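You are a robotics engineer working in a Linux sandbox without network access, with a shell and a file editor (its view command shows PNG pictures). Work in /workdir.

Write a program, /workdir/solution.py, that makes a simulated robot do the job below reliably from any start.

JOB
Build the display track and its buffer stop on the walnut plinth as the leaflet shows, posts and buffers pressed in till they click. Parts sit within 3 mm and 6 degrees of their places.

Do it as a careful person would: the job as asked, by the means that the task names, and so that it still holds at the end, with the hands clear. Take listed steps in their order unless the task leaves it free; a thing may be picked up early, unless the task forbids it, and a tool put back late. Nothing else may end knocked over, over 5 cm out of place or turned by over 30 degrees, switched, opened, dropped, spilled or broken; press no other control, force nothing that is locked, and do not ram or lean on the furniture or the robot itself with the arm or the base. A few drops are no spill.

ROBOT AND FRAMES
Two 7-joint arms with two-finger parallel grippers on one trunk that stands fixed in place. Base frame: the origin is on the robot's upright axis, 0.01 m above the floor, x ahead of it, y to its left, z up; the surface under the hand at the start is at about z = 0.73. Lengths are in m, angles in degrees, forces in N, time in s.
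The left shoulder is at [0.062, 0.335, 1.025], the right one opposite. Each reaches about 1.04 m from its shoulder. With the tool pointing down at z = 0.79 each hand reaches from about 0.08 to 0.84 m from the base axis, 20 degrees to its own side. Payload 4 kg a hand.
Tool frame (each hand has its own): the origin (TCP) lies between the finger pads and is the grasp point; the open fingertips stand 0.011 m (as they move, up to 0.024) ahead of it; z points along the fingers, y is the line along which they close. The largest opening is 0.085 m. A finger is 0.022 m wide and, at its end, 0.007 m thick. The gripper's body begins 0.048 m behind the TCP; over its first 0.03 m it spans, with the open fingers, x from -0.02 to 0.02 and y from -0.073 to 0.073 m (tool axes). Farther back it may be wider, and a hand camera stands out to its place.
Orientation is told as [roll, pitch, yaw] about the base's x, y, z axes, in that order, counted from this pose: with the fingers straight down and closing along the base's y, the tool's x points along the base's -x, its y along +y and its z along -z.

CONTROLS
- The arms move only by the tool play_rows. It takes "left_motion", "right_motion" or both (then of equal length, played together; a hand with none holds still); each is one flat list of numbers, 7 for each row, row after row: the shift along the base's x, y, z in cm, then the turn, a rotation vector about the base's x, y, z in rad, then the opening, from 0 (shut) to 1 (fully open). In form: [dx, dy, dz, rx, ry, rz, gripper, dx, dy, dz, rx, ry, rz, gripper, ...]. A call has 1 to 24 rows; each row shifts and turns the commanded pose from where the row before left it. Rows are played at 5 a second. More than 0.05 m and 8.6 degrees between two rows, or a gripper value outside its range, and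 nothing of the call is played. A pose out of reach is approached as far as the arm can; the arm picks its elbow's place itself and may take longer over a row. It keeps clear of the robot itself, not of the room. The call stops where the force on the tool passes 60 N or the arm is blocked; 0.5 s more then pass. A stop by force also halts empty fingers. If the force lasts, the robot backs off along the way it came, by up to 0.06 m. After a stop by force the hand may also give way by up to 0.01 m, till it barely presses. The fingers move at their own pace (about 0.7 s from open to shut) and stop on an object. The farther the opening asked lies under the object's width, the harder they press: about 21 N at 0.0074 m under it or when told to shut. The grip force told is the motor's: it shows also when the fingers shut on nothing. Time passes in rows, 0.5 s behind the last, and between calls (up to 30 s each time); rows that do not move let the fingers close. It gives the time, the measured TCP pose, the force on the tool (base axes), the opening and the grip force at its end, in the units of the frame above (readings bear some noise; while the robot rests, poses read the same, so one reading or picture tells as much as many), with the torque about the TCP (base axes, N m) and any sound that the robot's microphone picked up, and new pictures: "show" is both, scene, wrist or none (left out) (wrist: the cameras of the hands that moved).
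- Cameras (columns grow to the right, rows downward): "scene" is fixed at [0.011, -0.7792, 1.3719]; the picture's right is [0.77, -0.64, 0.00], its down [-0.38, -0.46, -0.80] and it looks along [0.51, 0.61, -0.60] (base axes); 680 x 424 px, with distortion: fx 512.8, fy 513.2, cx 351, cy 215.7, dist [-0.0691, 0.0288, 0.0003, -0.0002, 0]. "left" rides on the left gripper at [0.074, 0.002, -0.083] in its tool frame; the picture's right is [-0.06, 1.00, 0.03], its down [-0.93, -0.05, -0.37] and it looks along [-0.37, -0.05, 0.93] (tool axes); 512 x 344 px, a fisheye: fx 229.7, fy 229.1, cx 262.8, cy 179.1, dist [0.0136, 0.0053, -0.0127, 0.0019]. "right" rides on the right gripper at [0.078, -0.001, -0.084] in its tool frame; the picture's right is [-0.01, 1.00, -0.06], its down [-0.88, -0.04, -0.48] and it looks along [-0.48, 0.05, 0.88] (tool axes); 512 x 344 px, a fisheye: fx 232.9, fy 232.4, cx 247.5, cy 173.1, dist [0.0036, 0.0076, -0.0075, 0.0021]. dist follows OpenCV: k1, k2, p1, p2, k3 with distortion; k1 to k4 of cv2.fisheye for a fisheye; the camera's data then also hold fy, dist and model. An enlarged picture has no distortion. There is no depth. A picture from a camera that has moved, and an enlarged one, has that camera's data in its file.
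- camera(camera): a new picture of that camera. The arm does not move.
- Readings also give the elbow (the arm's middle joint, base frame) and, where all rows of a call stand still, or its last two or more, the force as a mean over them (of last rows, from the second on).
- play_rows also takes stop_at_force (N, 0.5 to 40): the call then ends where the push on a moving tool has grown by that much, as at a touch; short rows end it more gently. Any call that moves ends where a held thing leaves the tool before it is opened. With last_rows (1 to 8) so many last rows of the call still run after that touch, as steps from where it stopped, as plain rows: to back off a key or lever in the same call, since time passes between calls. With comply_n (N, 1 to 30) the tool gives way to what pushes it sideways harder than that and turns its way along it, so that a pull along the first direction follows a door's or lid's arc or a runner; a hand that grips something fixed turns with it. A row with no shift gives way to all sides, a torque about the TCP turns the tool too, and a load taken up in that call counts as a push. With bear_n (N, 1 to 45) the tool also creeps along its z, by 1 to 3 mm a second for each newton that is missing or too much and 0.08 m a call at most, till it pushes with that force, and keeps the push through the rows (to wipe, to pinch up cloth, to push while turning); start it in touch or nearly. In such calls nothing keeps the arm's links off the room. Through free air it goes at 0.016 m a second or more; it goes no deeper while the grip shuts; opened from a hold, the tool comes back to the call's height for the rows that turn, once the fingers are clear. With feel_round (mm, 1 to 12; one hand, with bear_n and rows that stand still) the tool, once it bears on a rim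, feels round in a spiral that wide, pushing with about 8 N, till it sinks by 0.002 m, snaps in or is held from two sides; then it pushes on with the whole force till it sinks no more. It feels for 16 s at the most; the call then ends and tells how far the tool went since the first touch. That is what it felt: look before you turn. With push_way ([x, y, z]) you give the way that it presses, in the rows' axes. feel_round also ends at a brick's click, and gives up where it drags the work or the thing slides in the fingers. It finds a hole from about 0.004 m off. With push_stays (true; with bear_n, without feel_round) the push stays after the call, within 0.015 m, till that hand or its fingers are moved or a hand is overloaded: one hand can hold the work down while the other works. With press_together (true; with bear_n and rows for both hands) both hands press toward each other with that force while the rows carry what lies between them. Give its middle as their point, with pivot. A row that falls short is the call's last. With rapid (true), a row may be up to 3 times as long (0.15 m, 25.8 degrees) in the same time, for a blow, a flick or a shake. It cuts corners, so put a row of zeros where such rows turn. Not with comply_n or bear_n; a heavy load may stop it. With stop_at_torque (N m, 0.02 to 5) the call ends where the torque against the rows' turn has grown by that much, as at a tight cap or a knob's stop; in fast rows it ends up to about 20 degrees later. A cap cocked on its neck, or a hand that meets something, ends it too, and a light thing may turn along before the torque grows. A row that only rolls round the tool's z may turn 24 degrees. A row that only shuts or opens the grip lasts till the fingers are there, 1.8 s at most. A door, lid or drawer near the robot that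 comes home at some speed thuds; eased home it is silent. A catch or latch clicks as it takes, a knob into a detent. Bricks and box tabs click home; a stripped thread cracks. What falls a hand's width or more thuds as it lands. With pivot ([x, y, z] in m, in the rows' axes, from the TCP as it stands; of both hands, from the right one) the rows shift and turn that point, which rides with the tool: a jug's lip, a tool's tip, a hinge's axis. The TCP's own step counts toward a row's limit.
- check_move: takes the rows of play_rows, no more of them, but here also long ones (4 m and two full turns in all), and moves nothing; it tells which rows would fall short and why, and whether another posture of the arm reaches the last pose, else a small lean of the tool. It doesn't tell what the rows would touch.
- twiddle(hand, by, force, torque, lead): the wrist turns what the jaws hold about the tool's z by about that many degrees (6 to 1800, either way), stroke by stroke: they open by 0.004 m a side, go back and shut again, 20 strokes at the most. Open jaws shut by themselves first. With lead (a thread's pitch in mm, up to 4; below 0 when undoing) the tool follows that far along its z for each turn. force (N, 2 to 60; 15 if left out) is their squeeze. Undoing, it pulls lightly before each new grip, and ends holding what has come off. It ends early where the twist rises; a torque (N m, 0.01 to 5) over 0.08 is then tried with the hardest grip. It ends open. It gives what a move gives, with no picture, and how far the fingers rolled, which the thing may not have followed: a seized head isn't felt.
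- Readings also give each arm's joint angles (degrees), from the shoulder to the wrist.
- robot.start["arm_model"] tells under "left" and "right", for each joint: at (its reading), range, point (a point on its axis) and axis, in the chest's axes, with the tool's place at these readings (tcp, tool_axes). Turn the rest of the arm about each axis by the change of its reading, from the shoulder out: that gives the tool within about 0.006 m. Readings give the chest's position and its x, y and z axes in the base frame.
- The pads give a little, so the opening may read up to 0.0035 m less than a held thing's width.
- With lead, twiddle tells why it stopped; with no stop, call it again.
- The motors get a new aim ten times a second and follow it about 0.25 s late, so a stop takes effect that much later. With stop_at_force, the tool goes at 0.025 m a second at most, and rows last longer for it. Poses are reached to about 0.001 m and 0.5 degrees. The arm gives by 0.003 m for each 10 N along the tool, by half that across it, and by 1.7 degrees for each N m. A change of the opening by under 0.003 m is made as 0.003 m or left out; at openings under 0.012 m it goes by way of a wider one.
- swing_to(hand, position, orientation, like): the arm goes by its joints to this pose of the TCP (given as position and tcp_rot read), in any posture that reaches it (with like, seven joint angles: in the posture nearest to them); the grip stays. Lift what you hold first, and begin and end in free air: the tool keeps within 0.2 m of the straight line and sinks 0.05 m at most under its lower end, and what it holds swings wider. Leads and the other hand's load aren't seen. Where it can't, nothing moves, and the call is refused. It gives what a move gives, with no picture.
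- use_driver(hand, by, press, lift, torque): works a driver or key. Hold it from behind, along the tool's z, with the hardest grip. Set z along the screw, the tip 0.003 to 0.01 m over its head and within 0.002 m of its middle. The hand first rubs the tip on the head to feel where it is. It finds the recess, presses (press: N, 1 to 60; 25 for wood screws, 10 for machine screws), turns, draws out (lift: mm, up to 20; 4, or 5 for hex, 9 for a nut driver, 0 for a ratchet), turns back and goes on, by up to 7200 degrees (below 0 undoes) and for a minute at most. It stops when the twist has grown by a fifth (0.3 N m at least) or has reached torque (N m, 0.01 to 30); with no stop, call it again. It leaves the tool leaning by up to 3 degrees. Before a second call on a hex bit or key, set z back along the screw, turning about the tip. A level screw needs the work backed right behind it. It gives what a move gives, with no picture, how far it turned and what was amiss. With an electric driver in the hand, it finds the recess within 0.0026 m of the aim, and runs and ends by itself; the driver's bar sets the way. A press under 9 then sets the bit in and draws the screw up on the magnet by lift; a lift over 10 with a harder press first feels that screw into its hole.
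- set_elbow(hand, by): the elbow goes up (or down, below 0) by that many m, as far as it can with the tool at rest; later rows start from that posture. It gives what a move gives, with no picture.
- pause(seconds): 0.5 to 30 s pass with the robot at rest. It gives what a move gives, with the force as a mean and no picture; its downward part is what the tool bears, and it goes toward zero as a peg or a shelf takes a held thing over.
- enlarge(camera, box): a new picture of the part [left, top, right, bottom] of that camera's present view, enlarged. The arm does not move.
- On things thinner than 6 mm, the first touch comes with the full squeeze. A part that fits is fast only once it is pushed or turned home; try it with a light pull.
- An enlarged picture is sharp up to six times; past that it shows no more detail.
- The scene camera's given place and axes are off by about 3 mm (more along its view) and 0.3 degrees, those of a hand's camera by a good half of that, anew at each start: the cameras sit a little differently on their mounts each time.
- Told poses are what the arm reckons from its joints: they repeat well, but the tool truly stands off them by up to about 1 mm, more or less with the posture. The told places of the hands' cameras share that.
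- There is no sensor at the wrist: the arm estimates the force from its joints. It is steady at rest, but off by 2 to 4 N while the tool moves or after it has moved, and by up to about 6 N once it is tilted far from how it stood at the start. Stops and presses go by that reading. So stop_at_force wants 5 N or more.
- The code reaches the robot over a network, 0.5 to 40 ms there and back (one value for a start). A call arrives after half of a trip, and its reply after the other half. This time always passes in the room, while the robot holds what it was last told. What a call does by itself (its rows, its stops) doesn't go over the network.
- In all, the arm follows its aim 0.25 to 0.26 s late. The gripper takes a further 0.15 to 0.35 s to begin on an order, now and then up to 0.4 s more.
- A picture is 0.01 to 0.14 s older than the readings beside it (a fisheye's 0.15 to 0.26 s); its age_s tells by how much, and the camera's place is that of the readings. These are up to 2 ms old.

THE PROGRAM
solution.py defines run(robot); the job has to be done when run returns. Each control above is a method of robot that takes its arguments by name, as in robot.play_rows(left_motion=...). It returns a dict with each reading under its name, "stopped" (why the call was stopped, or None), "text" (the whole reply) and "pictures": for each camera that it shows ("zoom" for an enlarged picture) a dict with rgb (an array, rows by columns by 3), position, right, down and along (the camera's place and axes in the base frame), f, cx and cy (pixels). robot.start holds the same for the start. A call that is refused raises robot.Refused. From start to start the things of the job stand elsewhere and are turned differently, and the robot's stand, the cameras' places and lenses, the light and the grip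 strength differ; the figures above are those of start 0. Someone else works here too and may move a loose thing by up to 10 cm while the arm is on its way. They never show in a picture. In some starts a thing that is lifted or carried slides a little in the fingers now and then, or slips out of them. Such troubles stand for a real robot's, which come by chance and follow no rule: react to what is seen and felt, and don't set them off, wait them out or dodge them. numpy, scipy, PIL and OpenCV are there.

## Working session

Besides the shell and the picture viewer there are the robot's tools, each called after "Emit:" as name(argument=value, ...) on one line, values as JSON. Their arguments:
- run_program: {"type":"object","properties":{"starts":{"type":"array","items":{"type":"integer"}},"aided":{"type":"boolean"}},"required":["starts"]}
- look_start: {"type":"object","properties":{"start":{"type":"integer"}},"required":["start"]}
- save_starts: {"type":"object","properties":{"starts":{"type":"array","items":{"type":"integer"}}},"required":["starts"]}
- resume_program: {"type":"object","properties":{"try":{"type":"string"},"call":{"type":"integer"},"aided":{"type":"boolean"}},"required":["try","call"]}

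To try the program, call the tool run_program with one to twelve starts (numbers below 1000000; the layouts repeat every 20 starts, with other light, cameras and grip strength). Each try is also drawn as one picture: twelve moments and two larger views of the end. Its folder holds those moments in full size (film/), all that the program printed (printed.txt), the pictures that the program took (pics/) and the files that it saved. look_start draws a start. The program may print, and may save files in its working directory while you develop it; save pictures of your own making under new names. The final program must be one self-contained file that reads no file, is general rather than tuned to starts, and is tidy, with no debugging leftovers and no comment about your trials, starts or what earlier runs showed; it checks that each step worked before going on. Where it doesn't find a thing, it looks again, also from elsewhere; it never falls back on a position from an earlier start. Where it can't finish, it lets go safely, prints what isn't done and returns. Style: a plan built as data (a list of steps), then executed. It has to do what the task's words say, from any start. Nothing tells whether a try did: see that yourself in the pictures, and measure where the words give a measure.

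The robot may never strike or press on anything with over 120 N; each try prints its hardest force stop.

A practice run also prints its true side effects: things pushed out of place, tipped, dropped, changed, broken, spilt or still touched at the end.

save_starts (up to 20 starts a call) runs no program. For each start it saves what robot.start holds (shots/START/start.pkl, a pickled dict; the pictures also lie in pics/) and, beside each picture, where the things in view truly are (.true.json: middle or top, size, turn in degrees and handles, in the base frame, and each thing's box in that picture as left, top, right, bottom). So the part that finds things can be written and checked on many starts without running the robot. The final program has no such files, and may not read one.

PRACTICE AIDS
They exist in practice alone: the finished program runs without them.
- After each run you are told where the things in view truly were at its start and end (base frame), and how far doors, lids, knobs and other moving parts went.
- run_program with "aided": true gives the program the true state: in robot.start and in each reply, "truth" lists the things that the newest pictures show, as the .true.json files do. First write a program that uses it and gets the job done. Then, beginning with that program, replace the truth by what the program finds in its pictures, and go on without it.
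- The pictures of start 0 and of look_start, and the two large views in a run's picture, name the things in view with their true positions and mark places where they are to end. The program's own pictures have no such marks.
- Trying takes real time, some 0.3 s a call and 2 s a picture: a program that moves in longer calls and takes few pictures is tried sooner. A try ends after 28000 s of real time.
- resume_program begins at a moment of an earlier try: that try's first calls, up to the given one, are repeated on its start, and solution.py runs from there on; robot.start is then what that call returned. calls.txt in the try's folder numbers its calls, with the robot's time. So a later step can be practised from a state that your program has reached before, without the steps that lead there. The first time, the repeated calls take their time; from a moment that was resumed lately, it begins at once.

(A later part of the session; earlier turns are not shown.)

Emit:
run_program(starts=[1,6,8,9,12,13,17,18], aided=true)

```text
start 1: the program crashed; ended at 232 s after 151 calls; force stops 0; side effects: none; picture: runs/010_start1/film.png
truly, at the start (base frame, m): walnut track plinth middle [0.439, 0.038, 0.744], turned -78.0 degrees; oak sleeper middle [0.538, 0.383, 0.742], turned 32.0 degrees; oak sleeper middle [0.309, 0.286, 0.742], turned -125.0 degrees; oak sleeper middle [0.279, 0.472, 0.742], turned 73.0 degrees; oak sleeper middle [0.396, 0.41, 0.742], turned -7.0 degrees; oak sleeper middle [0.523, 0.463, 0.742], turned 89.0 degrees; oak sleeper middle [0.455, 0.282, 0.742], turned 39.0 degrees; black rail middle [0.3, 0.04, 0.749], turned -73.0 degrees; black rail middle [0.334, 0.051, 0.749], turned -73.0 degrees; red stop beam middle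 [0.412, -0.31, 0.741], turned 15.0 degrees; brass stop lantern middle [0.339, -0.108, 0.752], turned -72.0 degrees; buffer stop post middle [0.52, -0.215, 0.777], turned 101.0 degrees; buffer stop post middle [0.573, -0.205, 0.777], turned 101.0 degrees; black buffer middle [0.435, -0.178, 0.742], turned -110.0 degrees; black buffer middle [0.634, -0.309, 0.742], turned 161.0 degrees; buffer parts holder middle [0.552, -0.236, 0.742], turned -79.0 degrees
truly, at the end (base frame, m): walnut track plinth middle [0.439, 0.038, 0.744], turned -78.0 degrees; oak sleeper middle [0.429, 0.086, 0.757], turned 102.0 degrees; oak sleeper middle [0.438, 0.045, 0.757], turned -78.0 degrees; oak sleeper middle [0.452, -0.021, 0.761], turned -83.0 degrees; oak sleeper middle [0.411, 0.169, 0.757], turned -78.0 degrees; oak sleeper middle [0.42, 0.128, 0.757], turned 102.0 degrees; oak sleeper middle [0.446, 0.004, 0.757], turned -78.0 degrees; black rail middle [0.3, 0.04, 0.749], turned -73.0 degrees; black rail middle [0.334, 0.051, 0.749], turned -73.0 degrees; red stop beam middle [0.412, -0.31, 0.741], turned 15.0 degrees; brass stop lantern middle [0.339, -0.108, 0.752], turned -72.0 degrees; buffer stop post middle [0.52, -0.215, 0.777], turned 101.0 degrees; buffer stop post middle [0.573, -0.205, 0.777], turned 101.0 degrees; black buffer middle [0.435, -0.178, 0.742], turned -110.0 degrees; black buffer middle [0.634, -0.309, 0.742], turned 161.0 degrees; grooved rail holder middle [0.317, 0.046, 0.74], turned -73.0 degrees
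Traceback (most recent call last):
  File "solution.py", line 1486, in run
    B.attempt(st)
    ~~~~~~~~~^^^^
  File "solution.py", line 1364, in attempt
    self.insert(step, transfer.put)
    ~~~~~~~~~~~^^^^^^^^^^^^^^^^^^^^
  File "solution.py", line 1284, in insert
    self.travel(arm, shifted(goal(depth + 8 * MM), 25 * MM * Z))
    ~~~~~~~~~~~^^^^^^^^^^^^^^^^^^^^^^^^^^^^^^^^^^^^^^^^^^^^^^^^^
  File "solution.py", line 1172, in travel
    if not arm.move(*poses[1:]):
           ~~~~~~~~^^^^^^^^^^^^
  File "solution.py", line 786, in move
    return self.play(self.steps_through(poses, stride) + [np.zeros(6)] * rest, **options)
           ~~~~~~~~~^^^^^^^^^^^^^^^^^^^^^^^^^^^^^^^^^^^^^^^^^^^^^^^^^^^^^^^^^^^^^^^^^^^^^
  File "solution.py", line 772, in play
    raise Setback(f"the {self.dropped.kind} slipped out of the fingers")
<run_path>.Setback: the sleeper slipped out of the fingers

During handling of the above exception, another exception occurred:

Traceback (most recent call last):
  File "solution.py", line 1493, in run
    lookat(B,p,[(-.03,0,.3),(-.1,.1,.27),(-.1,-.1,.27)],None,st.name)
    ~~~~~~^^^^^^^^^^^^^^^^^^^^^^^^^^^^^^^^^^^^^^^^^^^^^^^^^^^^^^^^^^^
  File "solution.py", line 1458, in lookat
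    a=B.arms[int(pt[1]<0)]; B.park(B.other(a)); a.set_jaws(.085); vs=[]
                            ~~~~~~^^^^^^^^^^^^
  File "solution.py", line 1180, in park
    self.travel(arm, goal)
    ~~~~~~~~~~~^^^^^^^^^^^
  File "solution.py", line 1173, in travel
    raise Setback(f"the {arm.hand} hand was stopped on its way")
<run_path>.Setback: the left hand was stopped on its way

start 6: the program ran to its end; ended at 331 s after 240 calls; force stops 0; side effects: tk post2 is still touched; picture: runs/010_start6/film.png
truly, at the start (base frame, m): walnut track plinth middle [0.526, 0.06, 0.754], turned -86.0 degrees; oak sleeper middle [0.405, 0.326, 0.752], turned -87.0 degrees; oak sleeper middle [0.446, 0.259, 0.752], turned 77.0 degrees; oak sleeper middle [0.343, 0.422, 0.752], turned -178.0 degrees; oak sleeper middle [0.486, 0.537, 0.752], turned -75.0 degrees; oak sleeper middle [0.653, 0.383, 0.752], turned -81.0 degrees; oak sleeper middle [0.541, 0.403, 0.752], turned 19.0 degrees; black rail middle [0.309, 0.098, 0.753], turned 94.0 degrees; black rail middle [0.404, 0.085, 0.758], turned -76.0 degrees; red stop beam middle [0.386, -0.174, 0.751], turned -111.0 degrees; brass stop lantern middle [0.382, -0.074, 0.762], turned 97.0 degrees; buffer stop post middle [0.61, -0.189, 0.786], turned 67.0 degrees; buffer stop post middle [0.658, -0.209, 0.786], turned 67.0 degrees; black buffer middle [0.474, -0.229, 0.752], turned -11.0 degrees; black buffer middle [0.45, -0.308, 0.752], turned -162.0 degrees; grooved rail holder middle [0.387, 0.08, 0.75], turned -76.0 degrees
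truly, at the end (base frame, m): walnut track plinth middle [0.523, 0.062, 0.759], turned -87.0 degrees; oak sleeper middle [0.517, 0.192, 0.769], turned -87.0 degrees; oak sleeper middle [0.519, 0.151, 0.77], turned 93.0 degrees; oak sleeper middle [0.521, 0.11, 0.77], turned -87.0 degrees; oak sleeper middle [0.524, 0.069, 0.771], turned -87.0 degrees; oak sleeper middle [0.526, 0.028, 0.771], turned -87.0 degrees; oak sleeper middle [0.528, -0.012, 0.772], turned -87.0 degrees; black rail middle [0.557, 0.091, 0.779], turned 93.0 degrees; black rail middle [0.404, 0.084, 0.758], turned -76.0 degrees; red stop beam middle [0.386, -0.174, 0.751], turned -111.0 degrees; brass stop lantern middle [0.382, -0.074, 0.762], turned 97.0 degrees; buffer stop post middle [0.581, -0.059, 0.793], turned -87.0 degrees; buffer stop post middle [0.482, -0.065, 0.803], turned -87.0 degrees; black buffer middle [0.474, -0.229, 0.752], turned -11.0 degrees; black buffer middle [0.45, -0.308, 0.752], turned -162.0 degrees; grooved rail holder middle [0.387, 0.08, 0.75], turned -76.0 degrees

start 8: the program ran to its end; ended at 257 s after 164 calls; force stops 0; side effects: tk sleeper6 is still touched; picture: runs/010_start8/film.png
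truly, at the start (base frame, m): walnut track plinth middle [0.546, 0.114, 0.751], turned -86.0 degrees; oak sleeper middle [0.389, 0.294, 0.749], turned -52.0 degrees; oak sleeper middle [0.514, 0.459, 0.749], turned -179.0 degrees; oak sleeper middle [0.379, 0.529, 0.749], turned -35.0 degrees; oak sleeper middle [0.416, -0.258, 0.749], turned 38.0 degrees; oak sleeper middle [0.629, 0.463, 0.749], turned -131.0 degrees; oak sleeper middle [0.719, 0.378, 0.749], turned -103.0 degrees; black rail middle [0.367, 0.093, 0.756], turned -83.0 degrees; black rail middle [0.404, 0.098, 0.756], turned -83.0 degrees; red stop beam middle [0.446, 0.368, 0.748], turned -14.0 degrees; brass stop lantern middle [0.557, -0.105, 0.759], turned 161.0 degrees; buffer stop post middle [0.555, -0.18, 0.784], turned 67.0 degrees; buffer stop post middle [0.605, -0.201, 0.784], turned 67.0 degrees; black buffer middle [0.393, -0.134, 0.749], turned 78.0 degrees; black buffer middle [0.645, -0.271, 0.749], turned -124.0 degrees; grooved rail holder middle [0.385, 0.096, 0.747], turned -83.0 degrees
truly, at the end (base frame, m): walnut track plinth middle [0.546, 0.114, 0.751], turned -86.0 degrees; oak sleeper middle [0.536, 0.248, 0.763], turned 94.0 degrees; oak sleeper middle [0.505, 0.459, 0.749], turned 173.0 degrees; oak sleeper middle [0.543, 0.164, 0.763], turned 94.0 degrees; oak sleeper middle [0.549, 0.08, 0.763], turned 94.0 degrees; oak sleeper middle [0.546, 0.122, 0.763], turned -86.0 degrees; oak sleeper middle [0.478, 0.065, 0.875], turned 137.0 degrees; black rail middle [0.367, 0.093, 0.756], turned -83.0 degrees; black rail middle [0.404, 0.098, 0.756], turned -83.0 degrees; red stop beam middle [0.446, 0.368, 0.748], turned -14.0 degrees; brass stop lantern middle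 [0.557, -0.105, 0.759], turned 161.0 degrees; buffer stop post middle [0.555, -0.18, 0.784], turned 67.0 degrees; buffer stop post middle [0.605, -0.201, 0.784], turned 67.0 degrees; black buffer middle [0.393, -0.134, 0.749], turned 78.0 degrees; black buffer middle [0.645, -0.271, 0.749], turned -124.0 degrees; grooved rail holder middle [0.385, 0.096, 0.747], turned -83.0 degrees

start 9: the program ran to its end; ended at 363 s after 252 calls; force stops 0; side effects: tk post2 is still touched; picture: runs/010_start9/film.png
truly, at the start (base frame, m): walnut track plinth middle [0.54, -0.111, 0.749], turned -89.0 degrees; oak sleeper middle [0.463, 0.128, 0.747], turned -77.0 degrees; oak sleeper middle [0.49, 0.373, 0.747], turned 127.0 degrees; oak sleeper middle [0.415, 0.233, 0.747], turned -13.0 degrees; oak sleeper middle [0.415, -0.437, 0.747], turned 22.0 degrees; oak sleeper middle [0.651, 0.189, 0.747], turned -130.0 degrees; oak sleeper middle [0.62, 0.328, 0.747], turned -12.0 degrees; black rail middle [0.383, -0.072, 0.754], turned -84.0 degrees; black rail middle [0.422, -0.068, 0.754], turned -84.0 degrees; red stop beam middle [0.522, 0.203, 0.746], turned -179.0 degrees; brass stop lantern middle [0.413, -0.296, 0.758], turned 115.0 degrees; buffer stop post middle [0.485, -0.365, 0.784], turned 99.0 degrees; buffer stop post middle [0.541, -0.355, 0.784], turned 99.0 degrees; black buffer middle [0.598, -0.495, 0.747], turned 147.0 degrees; black buffer middle [0.375, -0.307, 0.747], turned 86.0 degrees; display track leaflet middle [0.731, -0.089, 0.869], turned -90.0 degrees
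truly, at the end (base frame, m): walnut track plinth middle [0.54, -0.111, 0.749], turned -89.0 degrees; oak sleeper middle [0.467, 0.105, 0.747], turned -76.0 degrees; oak sleeper middle [0.539, -0.059, 0.762], turned 91.0 degrees; oak sleeper middle [0.54, -0.104, 0.762], turned -89.0 degrees; oak sleeper middle [0.538, -0.014, 0.762], turned 91.0 degrees; oak sleeper middle [0.542, -0.192, 0.762], turned -89.0 degrees; oak sleeper middle [0.541, -0.148, 0.762], turned -89.0 degrees; black rail middle [0.576, -0.081, 0.774], turned -89.0 degrees; black rail middle [0.503, -0.083, 0.774], turned -89.0 degrees; red stop beam middle [0.522, 0.203, 0.746], turned -179.0 degrees; brass stop lantern middle [0.413, -0.296, 0.758], turned 115.0 degrees; buffer stop post middle [0.485, -0.365, 0.784], turned 99.0 degrees; buffer stop post middle [0.49, -0.248, 0.799], turned -89.0 degrees; black buffer middle [0.598, -0.495, 0.747], turned 147.0 degrees; black buffer middle [0.375, -0.307, 0.747], turned 86.0 degrees; buffer parts holder middle [0.518, -0.388, 0.747], turned -81.0 degrees

start 12: the program ran to its end; ended at 346 s after 234 calls; force stops 0; side effects: tk post1 is still touched; picture: runs/010_start12/film.png
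truly, at the start (base frame, m): walnut track plinth middle [0.528, -0.056, 0.755], turned -98.0 degrees; oak sleeper middle [0.5, 0.198, 0.753], turned -11.0 degrees; oak sleeper middle [0.522, 0.467, 0.753], turned -1.0 degrees; oak sleeper middle [0.444, 0.353, 0.753], turned -118.0 degrees; oak sleeper middle [0.424, -0.353, 0.753], turned 104.0 degrees; oak sleeper middle [0.443, 0.444, 0.753], turned -153.0 degrees; oak sleeper middle [0.716, 0.396, 0.753], turned -42.0 degrees; black rail middle [0.391, 0.01, 0.76], turned -92.0 degrees; black rail middle [0.427, 0.009, 0.76], turned -92.0 degrees; red stop beam middle [0.744, 0.279, 0.752], turned -37.0 degrees; brass stop lantern middle [0.443, -0.294, 0.763], turned 99.0 degrees; buffer stop post middle [0.556, -0.282, 0.788], turned 85.0 degrees; buffer stop post middle [0.609, -0.286, 0.788], turned 85.0 degrees; black buffer middle [0.71, -0.319, 0.753], turned 26.0 degrees; black buffer middle [0.655, -0.288, 0.753], turned -74.0 degrees; display track leaflet middle [0.736, -0.015, 0.873], turned -92.0 degrees
truly, at the end (base frame, m): walnut track plinth middle [0.522, -0.058, 0.757], turned -99.0 degrees; oak sleeper middle [0.543, 0.074, 0.769], turned 81.0 degrees; oak sleeper middle [0.528, 0.415, 0.753], turned -1.0 degrees; oak sleeper middle [0.523, -0.05, 0.77], turned -99.0 degrees; oak sleeper middle [0.53, -0.009, 0.769], turned 81.0 degrees; oak sleeper middle [0.517, -0.091, 0.77], turned -99.0 degrees; oak sleeper middle [0.51, -0.133, 0.77], turned 81.0 degrees; black rail middle [0.492, -0.025, 0.779], turned -99.0 degrees; black rail middle [0.56, -0.036, 0.781], turned -99.0 degrees; red stop beam middle [0.744, 0.279, 0.752], turned -37.0 degrees; brass stop lantern middle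 [0.443, -0.294, 0.763], turned 99.0 degrees; buffer stop post middle [0.551, -0.191, 0.801], turned -99.0 degrees; buffer stop post middle [0.609, -0.286, 0.788], turned 85.0 degrees; black buffer middle [0.71, -0.319, 0.753], turned 26.0 degrees; black buffer middle [0.655, -0.288, 0.753], turned -74.0 degrees; buffer parts holder middle [0.58, -0.311, 0.753], turned -95.0 degrees

start 13: the program ran to its end; ended at 381 s after 253 calls; force stops 0; side effects: tk post1 is still touched; picture: runs/010_start13/film.png
truly, at the start (base frame, m): walnut track plinth middle [0.464, -0.107, 0.743], turned -88.0 degrees; oak sleeper middle [0.33, 0.172, 0.741], turned -13.0 degrees; oak sleeper middle [0.484, 0.136, 0.741], turned 22.0 degrees; oak sleeper middle [0.619, 0.307, 0.741], turned -81.0 degrees; oak sleeper middle [0.592, 0.128, 0.741], turned -95.0 degrees; oak sleeper middle [0.589, 0.201, 0.741], turned 47.0 degrees; oak sleeper middle [0.36, -0.382, 0.741], turned -151.0 degrees; black rail middle [0.322, -0.063, 0.748], turned -89.0 degrees; black rail middle [0.36, -0.062, 0.748], turned -89.0 degrees; red stop beam middle [0.43, 0.312, 0.74], turned 152.0 degrees; brass stop lantern middle [0.396, -0.513, 0.752], turned 102.0 degrees; buffer stop post middle [0.471, -0.392, 0.777], turned 90.0 degrees; buffer stop post middle [0.527, -0.392, 0.777], turned 90.0 degrees; black buffer middle [0.289, -0.219, 0.741], turned 159.0 degrees; black buffer middle [0.597, -0.513, 0.741], turned -5.0 degrees; display track leaflet middle [0.663, -0.127, 0.864], turned -93.0 degrees
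truly, at the end (base frame, m): walnut track plinth middle [0.455, -0.097, 0.746], turned -92.0 degrees; oak sleeper middle [0.459, 0.043, 0.758], turned 88.0 degrees; oak sleeper middle [0.456, -0.045, 0.758], turned 88.0 degrees; oak sleeper middle [0.455, -0.089, 0.759], turned 88.0 degrees; oak sleeper middle [0.453, -0.177, 0.759], turned -92.0 degrees; oak sleeper middle [0.454, -0.133, 0.759], turned -92.0 degrees; oak sleeper middle [0.458, -0.001, 0.758], turned -92.0 degrees; black rail middle [0.491, -0.068, 0.77], turned -92.0 degrees; black rail middle [0.42, -0.067, 0.769], turned -92.0 degrees; red stop beam middle [0.43, 0.312, 0.74], turned 152.0 degrees; brass stop lantern middle [0.396, -0.513, 0.752], turned 102.0 degrees; buffer stop post middle [0.503, -0.231, 0.791], turned -92.0 degrees; buffer stop post middle [0.526, -0.392, 0.777], turned 90.0 degrees; black buffer middle [0.289, -0.219, 0.741], turned 159.0 degrees; black buffer middle [0.597, -0.513, 0.741], turned -5.0 degrees; display track leaflet middle [0.663, -0.127, 0.864], turned -93.0 degrees

start 17: the program ran to its end; ended at 533 s after 349 calls; force stops 0; side effects: tk buffer1 is still touched; picture: runs/010_start17/film.png
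truly, at the start (base frame, m): walnut track plinth middle [0.563, 0.113, 0.752], turned -76.0 degrees; oak sleeper middle [0.631, 0.367, 0.75], turned 85.0 degrees; oak sleeper middle [0.402, 0.36, 0.75], turned 99.0 degrees; oak sleeper middle [0.495, -0.133, 0.75], turned -155.0 degrees; oak sleeper middle [0.513, 0.414, 0.75], turned -178.0 degrees; oak sleeper middle [0.51, 0.314, 0.75], turned -82.0 degrees; oak sleeper middle [0.63, 0.538, 0.75], turned -9.0 degrees; black rail middle [0.432, 0.05, 0.756], turned -76.0 degrees; black rail middle [0.466, 0.059, 0.756], turned -76.0 degrees; red stop beam middle [0.41, 0.462, 0.749], turned 86.0 degrees; brass stop lantern middle [0.82, -0.099, 0.76], turned -66.0 degrees; buffer stop post middle [0.671, -0.154, 0.784], turned 84.0 degrees; buffer stop post middle [0.723, -0.16, 0.784], turned 84.0 degrees; black buffer middle [0.469, -0.183, 0.75], turned -88.0 degrees; black buffer middle [0.832, -0.149, 0.75], turned 83.0 degrees; buffer parts holder middle [0.694, -0.183, 0.75], turned -96.0 degrees
truly, at the end (base frame, m): walnut track plinth middle [0.573, 0.091, 0.752], turned -78.0 degrees; oak sleeper middle [0.589, 0.018, 0.764], turned 102.0 degrees; oak sleeper middle [0.545, 0.219, 0.764], turned 102.0 degrees; oak sleeper middle [0.58, 0.058, 0.764], turned 102.0 degrees; oak sleeper middle [0.554, 0.179, 0.764], turned 102.0 degrees; oak sleeper middle [0.563, 0.139, 0.764], turned 102.0 degrees; oak sleeper middle [0.572, 0.099, 0.764], turned 102.0 degrees; black rail middle [0.6, 0.125, 0.774], turned -78.0 degrees; black rail middle [0.535, 0.11, 0.774], turned -78.0 degrees; red stop beam middle [0.597, -0.022, 0.816], turned -168.0 degrees; buffer stop post middle [0.647, -0.021,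 0.788], turned -78.0 degrees; buffer stop post middle [0.552, -0.041, 0.788], turned -78.0 degrees; black buffer middle [0.621, 0.004, 0.816], turned -167.0 degrees; grooved rail holder middle [0.449, 0.055, 0.748], turned -76.0 degrees; display track leaflet middle [0.773, 0.145, 0.869], turned -76.0 degrees; buffer parts holder middle [0.695, -0.183, 0.75], turned -96.0 degrees

start 18: the program ran to its end; ended at 360 s after 232 calls; force stops 0; side effects: tk post1 is still touched; picture: runs/010_start18/film.png
truly, at the start (base frame, m): walnut track plinth middle [0.485, 0.13, 0.752], turned -86.0 degrees; oak sleeper middle [0.402, -0.147, 0.75], turned -16.0 degrees; oak sleeper middle [0.482, 0.5, 0.75], turned -74.0 degrees; oak sleeper middle [0.663, 0.46, 0.75], turned 19.0 degrees; oak sleeper middle [0.528, 0.4, 0.75], turned 104.0 degrees; oak sleeper middle [0.384, 0.608, 0.75], turned 32.0 degrees; oak sleeper middle [0.296, 0.494, 0.75], turned -137.0 degrees; black rail middle [0.359, 0.05, 0.757], turned -86.0 degrees; black rail middle [0.395, 0.052, 0.757], turned -86.0 degrees; red stop beam middle [0.388, 0.366, 0.749], turned -14.0 degrees; brass stop lantern middle [0.688, -0.213, 0.76], turned -15.0 degrees; buffer stop post middle [0.509, -0.116, 0.785], turned 109.0 degrees; buffer stop post middle [0.559, -0.099, 0.785], turned 109.0 degrees; black buffer middle [0.665, -0.232, 0.75], turned -30.0 degrees; black buffer middle [0.365, -0.145, 0.75], turned -66.0 degrees; walnut valve chest middle [0.453, 0.649, 0.762], turned -29.0 degrees
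truly, at the end (base frame, m): walnut track plinth middle [0.488, 0.128, 0.754], turned -88.0 degrees; oak sleeper middle [0.49, 0.053, 0.767], turned -88.0 degrees; oak sleeper middle [0.482, 0.26, 0.765], turned -88.0 degrees; oak sleeper middle [0.484, 0.218, 0.765], turned -88.0 degrees; oak sleeper middle [0.567, 0.467, 0.75], turned 104.0 degrees; oak sleeper middle [0.487, 0.136, 0.766], turned 92.0 degrees; oak sleeper middle [0.489, 0.094, 0.767], turned -88.0 degrees; black rail middle [0.52, 0.157, 0.777], turned -88.0 degrees; black rail middle [0.453, 0.155, 0.776], turned -88.0 degrees; red stop beam middle [0.388, 0.366, 0.749], turned -14.0 degrees; brass stop lantern middle [0.688, -0.213, 0.76], turned -15.0 degrees; buffer stop post middle [0.542, 0.003, 0.798], turned -88.0 degrees; buffer stop post middle [0.559, -0.099, 0.785], turned 109.0 degrees; black buffer middle [0.665, -0.232, 0.75], turned -30.0 degrees; black buffer middle [0.365, -0.145, 0.75], turned -66.0 degrees; buffer parts holder middle [0.542, -0.132, 0.75], turned -71.0 degrees
```

```bash
cd /workdir; for r in runs/010_*; do echo $r; awk '/^==/{n=$0} /SETBACK|dropped at|^\[\{/{print n, $0}' $r/trace.txt | cut -c1-200; done; tail -6 runs/010_start1/trace.txt | cut -c1-330;  tail -4 runs/010_start8/trace.txt | cut -c1-330; sed -n '/== post 1/,$p' runs/010_start13/trace.txt | tail -32 | cut -c1-230
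```

```text
runs/010_start1
== sleeper 6 SETBACK the sleeper slipped out of the fingers
== sleeper 6 dropped at [ 0.45 -0.04  0.83] 0.09271977610660509
runs/010_start12
== sleeper 2 SETBACK the sleeper is no longer where it was
== post 1 SETBACK the post does not go into its seat
runs/010_start13
== post 1 SETBACK the post does not go into its seat
runs/010_start17
== buffer 1 SETBACK the buffer does not go into its seat
runs/010_start18
== sleeper 3 SETBACK the sleeper is no longer where it was
== post 1 SETBACK the post does not go into its seat
runs/010_start6
== rail 2 SETBACK the fingers did not get hold of the part
== post 2 SETBACK the plinth is no longer where it was
runs/010_start8
== sleeper 2 SETBACK the sleeper slipped out of the fingers
== sleeper 2 dropped at [0.51 0.46 0.79] 0.05292390390161117
== sleeper 2 [{'name': 'oak sleeper', 'centre': [0.536, 0.248, 0.763], 'size': [0.015, 0.108, 0.015], 'yaw': 94.0, 'tilt': 0, 'foot_top_z': [0.756, 0.771]}, {'name': 'oak sleeper', 'centre': [0.505, 0
== sleeper 6 SETBACK the right hand has no free way
runs/010_start9
== sleeper 1 SETBACK the sleeper slipped out of the fingers
== sleeper 1 dropped at [0.46 0.13 0.78] 0.040555587498338985
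== sleeper 1 [{'name': 'oak sleeper', 'centre': [0.467, 0.105, 0.747], 'size': [0.016, 0.113, 0.016], 'yaw': -76.0, 'tilt': 90, 'foot_top_z': [0.739, 0.755]}, {'name': 'oak sleeper', 'centre': [0.49, 
== post 1 SETBACK the post has moved
== post 2 SETBACK the post does not go into its seat
  #146 t224 l n5 d[0. 0. 0.]  -> [285.  469.4 768. ] F[-1.1  0.1  1.6] w15.1 g70.7 J7 22.2 | 
  #147 t225 l n6 d[ 0.  0. 45.]  -> [285.6 469.8 812.8] F[-0.4  0.2 -0.3] w15.1 g71.0 J7 24.9 | 
  #149 t231 l n24 d[ 162.54 -507.98   40.  ]  -> [447.7 -38.3 852.6] F[-2.6 -0.2  0.1] w0.0 g53.1 J7 80.5 | stopped in row 24 (left hand): the held thing left the tool; the commanded pose is now the measured one
SETBACK the sleeper slipped out of the fingers
dropped at [ 0.45 -0.04  0.83] 0.09271977610660509
  #151 t232 l n19 d[-127.7  538.3  121.5]  -> [440.9 -13.8 858. ] F[-2.8 -1.5  0.1] w0.0 g54.4 J7 78.1 | stopped in row 1 (left hand): the held thing left the tool; the commanded pose is now the measured one
  #161 t250 l n6 d[-0.12 22.45 39.  ]  -> [486.2 120.7 950.8] F[-1.4 -2.7 -1.1] w26.8 g0.0 J7 -175.0 | 
  #163 t256 l n24 d[-159.55  364.13   29.67]  -> [327.6 485.7 979.1] F[-1.5 -0.5 -0.3] w26.8 g0.1 J7 6.0 | 
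  #164 t257 l n3 d[-6.65 15.17  1.24]  -> [321.  501.1 980.8] F[-0.4 -1.4 -0.1] w26.8 g0.1 J7 11.5 | 
SETBACK the right hand has no free way
lined 13.01728968225183 [ 0.12  0.01 13.7   3.06  3.97  2.5 ]
  #237 t347 r n2 d[-0.11 -0.01 -2.68]  -> [ 510.3 -234.3  818.9] F[ 1.5  0.7 -3.7] w12.0 g32.8 J7 -106.9 | 
lined 11.01728968225183 [ 0.02 -0.09 11.1   4.81  3.94  2.51]
  #238 t350 r n8 d[ -0.01   0.09 -14.1 ] {'stop_at_force': 7} -> [ 510.5 -233.7  814. ] F[ 0.9 -0.2  0.2] w12.0 g32.9 J7 -106.9 | stopped in row 7 (right hand): FORCE's line, as far along as the tool got
lined -3.0 [0.22 0.41 6.2  3.06 3.97 2.5 ]
  #239 t354 r n22 d[ 0. -0. -2.]  -> [ 510.3 -233.4  813.9] F[-0.1 -0.1  4. ] w12.0 g32.9 J7 -107.1 | 
  #240 t356 r n5 d[-0.2  -0.52 -9.11] {'stop_at_force': 7} -> [ 510.2 -233.4  813.9] F[ 0.7  0.2 -0.1] w12.0 g32.8 J7 -107.0 | stopped in row 4 (right hand): FORCE's line, as far along as the tool got
lined -3.0 [ 0.21  0.52  6.1  -0.52 -1.2   2.49]
  #241 t361 r n22 d[ 0. -0. -2.]  -> [ 510.5 -233.3  813.5] F[-0.8 -0.8  3.6] w12.0 g32.4 J7 -106.8 | 
  #242 t362 r n5 d[-0.11 -0.62 -8.71] {'stop_at_force': 7} -> [ 510.4 -233.3  813.3] F[ 0.5 -0.6 -0.6] w12.0 g32.5 J7 -106.6 | stopped in row 4 (right hand): FORCE's line, as far along as the tool got
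lined -3.0 [ 0.11  0.72  5.5   1.33  4.   -0.99]
missing 5.5045031625785175
  #243 t363 r n2 d[-0.    0.    6.51]  -> [ 510.3 -233.3  818.1] F[ 1.1 -0.7 -6.4] w12.0 g33.2 J7 -106.5 | 
  #244 t364 r n3 d[-0.33 -0.64  4.  ]  -> [ 509.9 -234.1  823.4] F[ 0.9  0.6 -6.4] w12.0 g33.2 J7 -106.2 | 
  fit76 post 0.75 moved [0.16 0.   0.42] [ 0.22 -0.05  0.08]
  fit77 work 0.54 moved [-3.56  2.8   0.47] [-0.15  0.   -0.56]
  fit78 work 0.54 moved [-3.64  3.18  0.25] [-0.05 -0.03 -0.72]
  #246 t365 r n2 d[-5.11  2.45 -3.02]  -> [ 504.  -232.   820.4] F[ 2.  -1.2 -4.5] w12.0 g33.0 J7 -107.8 | 
lined 13.01728968225183 [-0.42 -0.54 13.04  4.87 -3.98 -4.43]
  #247 t366 r n2 d[ 0.42  0.54 -2.03]  -> [ 505.1 -231.4  819.5] F[ 1.5 -2.  -4.1] w12.0 g32.9 J7 -107.5 | 
lined 11.01728968225183 [ 0.68  0.06 12.14  4.88 -3.97  0.8 ]
  #248 t368 r n8 d[ -0.68  -0.06 -15.14] {'stop_at_force': 7} -> [ 505.1 -231.1  813.5] F[ 1.9  0.1 -1.7] w12.0 g32.4 J7 -107.4 | stopped in row 6 (right hand): FORCE's line, as far along as the tool got
lined -3.0 [ 0.69  0.36  6.14  4.88 -3.96  2.55]
  #249 t373 r n22 d[-0. -0. -2.]  -> [ 504.8 -231.   813.5] F[1.4 0.2 3.6] w12.0 g32.6 J7 -107.3 | 
  #250 t374 r n5 d[-0.29 -0.46 -9.14] {'stop_at_force': 7} -> [ 504.2 -231.3  813.6] F[ 0.5  0.1 -1.3] w12.0 g32.8 J7 -107.2 | stopped in row 4 (right hand): FORCE's line, as far along as the tool got
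lined -3.0 [-0.5   0.26  6.24  6.79  1.21 -0.94]
  #251 t379 r n22 d[-0. -0. -2.]  -> [ 504.3 -230.9  813.4] F[-0.7  0.2  0.9] w12.0 g32.3 J7 -107.0 | 
  #252 t380 r n5 d[ 0.02 -0.55 -9.04] {'stop_at_force': 7} -> [ 503.8 -231.   813.4] F[-0.3  0.  -3.3] w12.0 g32.4 J7 -107.2 | stopped in row 4 (right hand): FORCE's line, as far along as the tool got
lined -3.0 [-0.53  0.45  6.04  4.81 -5.72 -2.69]
missing 6.053262563495463
  #253 t381 r n2 d[0.   0.   5.96]  -> [ 503.6 -230.4  818.6] F[-0.3  0.9 -8.4] w12.0 g32.9 J7 -107.3 | 
SETBACK the post does not go into its seat
```

```bash
cd /workdir && f(){ sed -E "s/'s line, as far.*//" | cut -c1-200; }; sed -n '/== rail 2/,/== post 1/p' runs/010_start6/trace.txt | f; sed -n '/== sleeper 6/,$p' runs/010_start8/trace.txt | f; sed -n '/== beam/,$p' runs/010_start17/trace.txt | grep -v '^  #' | head -48| f; grep -h -A3 '== post 1' runs/010_start9/trace.txt | f;  grep -B3 'post has moved' runs/010_start9/trace.txt | f; for r in runs/010_*; do echo $r $(grep -c ' n22 d.*-2. *\]' $r/trace.txt) $(grep '^seen' $r/trace.txt | awk '{printf "%.1f ", $NF}') / $(grep '^missing' $r/trace.txt | awk '{printf "%.1f ", $NF}'); done
```

```text
== rail 2
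  #170 t225 l n4 d[0. 0. 0.]  -> [559.1  72.2 837.1] F[-1.8 -1.  -2.5] w21.2 g0.2 J7 31.3 | 
  #172 t227 l n7 d[-151.05   -3.43  -16.69]  -> [408.6  69.2 821.2] F[ 0.3 -2.9 -2.7] w21.2 g0.0 J7 5.8 | 
  fit58 rail 0.82 moved [-0.47 -0.29  0.09] [ 0.28 -0.1   0.18]
  #174 t228 l n2 d[ -1.45   3.25 -14.46]  -> [406.8  71.7 807.1] F[-1.1 -1.3 -0.5] w21.2 g0.1 J7 4.7 | 
  #175 t230 l n1 d[ -2.06   7.99 -30.09] {'stop_at_force': 8} -> [405.4  78.9 781.8] F[-0.7 -1.2  2.6] w21.2 g0.1 J7 3.5 | stopped in row 1 (left hand): FORCE
  #176 t231 l n6 d[  2.9  -11.28  43.47]  -> [407.7  67.7 825.5] F[-0.3  1.2 -1.5] w21.2 g0.1 J7 6.0 | 
SETBACK the fingers did not get hold of the part
== post 1
== sleeper 6
  #138 t208 r n21 d[-230.1 -580.   152.4]  -> [ 320.  -499.4  981. ] F[-1.2 -0.1 -0.1] w22.8 g0.1 J7 121.0 | 
  #139 t209 l n4 d[0. 0. 0.]  -> [320.7 499.9 981.2] F[-0.9 -0.8  0.7] w29.6 g0.1 J7 120.6 | 
  #141 t213 l n17 d[ 321.9  -104.26 -180.53]  -> [643.  395.5 801. ] F[-0.4  0.1  3.7] w29.6 g0.0 J7 160.3 | 
  fit38 sleeper 0.81 moved [ 0.63 -0.72  0.85] [-0.22 -0.23 -0.1 ]
  #143 t214 l n2 d[ 10.83  -2.84 -10.08]  -> [653.7 391.9 791. ] F[-1.6 -0.7  3.1] w29.6 g0.0 J7 158.8 | 
  #144 t216 l n1 d[ 20.48  -3.99 -21.52] {'stop_at_force': 8} -> [674.2 388.2 769.6] F[-1.  -1.1  3. ] w29.6 g0.0 J7 158.6 | 
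  #145 t218 l n5 d[0. 0. 0.]  -> [674.1 388.2 769.4] F[-1.1 -1.2  3. ] w15.2 g33.0 J7 158.7 | 
  #146 t220 l n6 d[ 0.  0. 45.]  -> [675.1 388.9 815.3] F[-1.   0.7  2.6] w15.2 g32.5 J7 152.9 | 
  #147 t221 r n4 d[0. 0. 0.]  -> [ 320.1 -499.3  981. ] F[-0.9 -1.1 -0.5] w31.6 g0.0 J7 120.9 | 
  #149 t227 l n24 d[-155.56 -148.27  180.  ]  -> [519.6 240.4 995. ] F[-0.2 -0.6  1.2] w15.2 g32.9 J7 -70.4 | 
  #150 t232 l n24 d[-129.28 -200.61    0.  ]  -> [426.2  98.3 994.2] F[ 0.2 -1.4  0.5] w15.2 g32.3 J7 -175.3 | left hand out of reach, approached as far as the arm can: row 17 (row 17: joint 6, 7 at i
  #151 t234 l n5 d[ 60.    0.  -82.4]  -> [486.   98.3 911.2] F[-0.1 -1.7 -0.2] w15.2 g32.8 J7 -174.6 | 
  #153 t239 r n24 d[124.7  445.17 -36.16]  -> [444.9 -55.  944.5] F[-2.5  0.5 -0.6] w31.6 g0.1 J7 -83.8 | 
  #154 t240 r n3 d[ 5.2  18.55 -1.51]  -> [450.2 -36.7 943.5] F[-1.4 -0.2  0. ] w31.6 g0.0 J7 -90.3 | 
  fit39 sleeper 0.76 moved [-0.13  0.4   0.51] [-0.06  0.02 -0.02]
  fit40 sleeper 0.75 moved [ 0.58 -0.33 -0.  ] [ 0.74 -0.14  0.2 ]
  #157 t243 r n8 d[-11.53  82.02 -33.24]  -> [438.7  45.3 910.8] F[-1.9  0.1 -0.6] w31.6 g0.0 J7 -116.2 | 
  #158 t245 r n1 d[ 20.92  10.88 -19.61] {'stop_at_force': 8} -> [460.4  55.4 890.5] F[-1.3  0.9 -0.5] w31.6 g0.0 J7 -113.4 | 
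  #159 t247 r n5 d[0. 0. 0.]  -> [459.4  55.8 890.6] F[-1.8  0.9 -0.6] w15.2 g33.2 J7 -113.3 | 
  #160 t249 l n4 d[0. 0. 0.]  -> [486.   98.2 911.3] F[-0.1 -1.8 -0.3] w26.8 g0.2 J7 -174.6 | 
  #161 t250 l n6 d[-0.12 22.45 39.  ]  -> [486.2 120.7 950.8] F[-1.4 -2.7 -1.1] w26.8 g0.0 J7 -175.0 | 
  #163 t256 l n24 d[-159.55  364.13   29.67]  -> [327.6 485.7 979.1] F[-1.5 -0.5 -0.3] w26.8 g0.1 J7 6.0 | 
  #164 t257 l n3 d[-6.65 15.17  1.24]  -> [321.  501.1 980.8] F[-0.4 -1.4 -0.1] w26.8 g0.1 J7 11.5 | 
SETBACK the right hand has no free way
== beam
  fit79 beam 0.91 moved [ 0.01 -0.   -0.02] [ 0.02 -0.06  0.01]
  fit80 beam 0.93 moved [ 0.41 -0.32 -0.05] [-0.08 -0.37  0.1 ]
  fit81 beam 0.93 moved [-0.43 -0.3   0.01] [-0.02 -0.04  0.07]
  fit82 beam 0.96 moved [0.39 0.33 0.43] [-0.27  0.18  0.07]
  fit83 beam 0.90 moved [0.15 0.09 0.38] [-0.   -0.    0.28]
  fit84 work 0.80 moved [-1.62 -1.38  0.31] [ 0.24  0.17 -0.18]
  fit85 beam 0.94 moved [-0.18 -0.24  0.09] [ 0.03 -0.09  0.08]
  fit86 work 0.79 moved [ 0.45 -0.27  0.39] [ 0.16  0.07 -0.11]
lined 20.863123336440804 [-0.38 -0.12 20.84 -0.55  2.33  5.51]
lined 18.8631233364408 [-0.25 -0.08 18.74 -0.54  2.34 -3.22]
lined -3.0 [ 1.21  0.44  3.7   0.25 -1.06 -3.22]
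lined -3.0 [ 0.78  0.23  3.8   0.26 -1.06  2.02]
lined -3.0 [1.47 0.3  3.7  6.82 0.48 0.32]
missing 3.682215716848856
  fit87 beam 0.93 moved [ 0.08 -0.05  0.22] [-0.01  0.06  0.03]
  fit88 work 0.80 moved [-0.24  0.05  0.43] [ 0.18  0.09 -0.04]
lined 20.863123336440804 [-0.01  0.44 20.6  -3.82  0.5  -6.46]
lined 18.8631233364408 [-0.05 -0.81 18.9  -3.82  0.49  2.27]
lined -3.0 [ 0.41 -0.03  0.16 -3.02 -2.91  0.52]
missing 0.11975117442022815
  fit89 work 0.73 moved [0.33 0.02 0.2 ] [ 0.04  0.   -0.04]
  fit90 beam 0.92 moved [ 0.2   0.22 -0.33] [-0.03 -0.11  0.12]
seen [ 0.25  0.17 -0.33] [-0.05 -0.1   0.12] 0.5095238837527754
CLICKS 0
== buffer 1
  fit91 buffer 0.75 moved [ 0.02  0.01 -0.06] [-0.03 -0.03  0.01]
  fit92 buffer 0.70 moved [-0.01 -0.    0.02] [-0.01  0.01  0.  ]
  fit93 buffer 0.72 moved [ 0.83 -0.54  0.1 ] [-0.13 -0.09 -0.19]
  fit94 buffer 0.78 moved [0.33 0.29 0.21] [-0.17 -0.04 -0.  ]
  fit95 work 0.59 moved [-0.16 -0.35 -0.22] [-0.    0.01 -0.31]
  fit96 work 0.53 moved [ 0.99  0.48 -0.04] [-0.05 -0.03 -0.72]
  fit97 beam 0.00 moved [0. 0. 0.] [0. 0. 0.]
  fit98 buffer 0.79 moved [-0.18  0.03  0.01] [-0.04 -0.01  0.06]
  fit99 work 0.76 moved [-0.44  1.16  0.34] [-0.03 -0.04  0.36]
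  fit100 beam 0.91 moved [-0.47 -0.32 -0.03] [-0.   -0.05 -0.11]
lined 12.431561668220402 [-2.01 12.    0.03 -2.66 -2.17  5.12]
lined 10.431561668220402 [-2.41 10.85  0.33 -2.68 -2.15 -5.35]
lined 2.0 [-0.22  1.53 -0.2  -0.97 -1.77  5.12]
  fit101 buffer 0.76 moved [-0.14  0.01  0.02] [-0.1  -0.02  0.04]
  fit102 work 0.30 moved [ 0.78  0.02 -0.  ] [0.   0.01 0.1 ]
  fit103 work 0.74 moved [ 1.85 -5.69  0.5 ] [-0.11 -0.06  0.29]
  fit104 beam 0.00 moved [0. 0. 0.] [0. 0. 0.]
missing 7.364970176805681
  fit105 buffer 0.79 moved [ 0.3  -0.12 -0.09] [ 0.03  0.01 -0.11]
  fit106 work 0.78 moved [ 0.04 -0.19  0.55] [-0.12 -0.05 -0.03]
  fit107 beam 0.90 moved [-0.09 -0.27 -0.03] [-0.05 -0.04 -0.14]
lined 12.431561668220402 [-2.83 12.22 -0.11  0.22 -1.23  1.86]
== post 1
  #198 t274 r n4 d[0. 0. 0.]  -> [502.3 -83.6 839.3] F[ 0.3 -0.8 -1.2] w26.0 g0.0 J7 31.8 | 
  #200 t276 r n11 d[ -16.98 -283.41   17.56]  -> [ 484.6 -367.4  857. ] F[ 0.7  0.3 -0.5] w26.0 g0.1 J7 66.7 | 
  fit59 post 0.65 moved [ 0.38  1.05 -0.21] [0.05 0.13 0.16]
  #200 t276 r n11 d[ -16.98 -283.41   17.56]  -> [ 484.6 -367.4  857. ] F[ 0.7  0.3 -0.5] w26.0 g0.1 J7 66.7 | 
  fit59 post 0.65 moved [ 0.38  1.05 -0.21] [0.05 0.13 0.16]
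  fit60 post 0.66 moved [ 0.    3.88 -1.44] [2.96 0.51 0.21]
SETBACK the post has moved
runs/010_start1 0 0.7 0.7 0.5 0.7 0.5 / 0.4 -0.2 0.0 0.1 0.5
runs/010_start12 9 1.0 0.6 0.9 0.8 0.9 0.5 0.7 / 0.1 -0.4 -0.0 0.0 -0.2 -0.7 -0.3 5.6 6.3 6.0 6.3
runs/010_start13 10 0.5 0.4 0.6 0.7 0.8 0.5 1.0 0.6 / -0.3 0.1 0.1 0.5 0.7 1.0 0.7 0.8 6.2 5.3 5.5 6.1
runs/010_start17 5 0.5 0.6 0.4 0.4 0.3 0.2 1.1 0.8 1.0 0.7 0.5 / -0.3 -0.8 -0.6 -0.3 -0.5 0.1 1.2 -0.1 2.5 2.0 3.7 0.1 7.4 7.4 8.8 8.6
runs/010_start18 9 1.1 0.9 0.9 0.8 1.1 0.4 1.1 / 0.0 0.5 0.3 0.3 0.2 -0.2 -1.1 7.0 6.3 7.6 6.9
runs/010_start6 4 0.3 0.4 0.3 0.4 0.6 0.2 0.6 3.1 3.1 / 0.3 -0.2 -0.3 -0.5 -0.5 0.1 -0.9 5.5 4.2 4.7
runs/010_start8 0 1.0 1.0 0.9 0.5 / 0.0 0.3 0.3 -0.3
runs/010_start9 8 0.9 1.3 0.7 1.2 1.0 1.0 0.6 / -0.1 0.2 -0.0 0.3 0.3 -0.3 1.3 5.8 5.9 5.7 5.7
```

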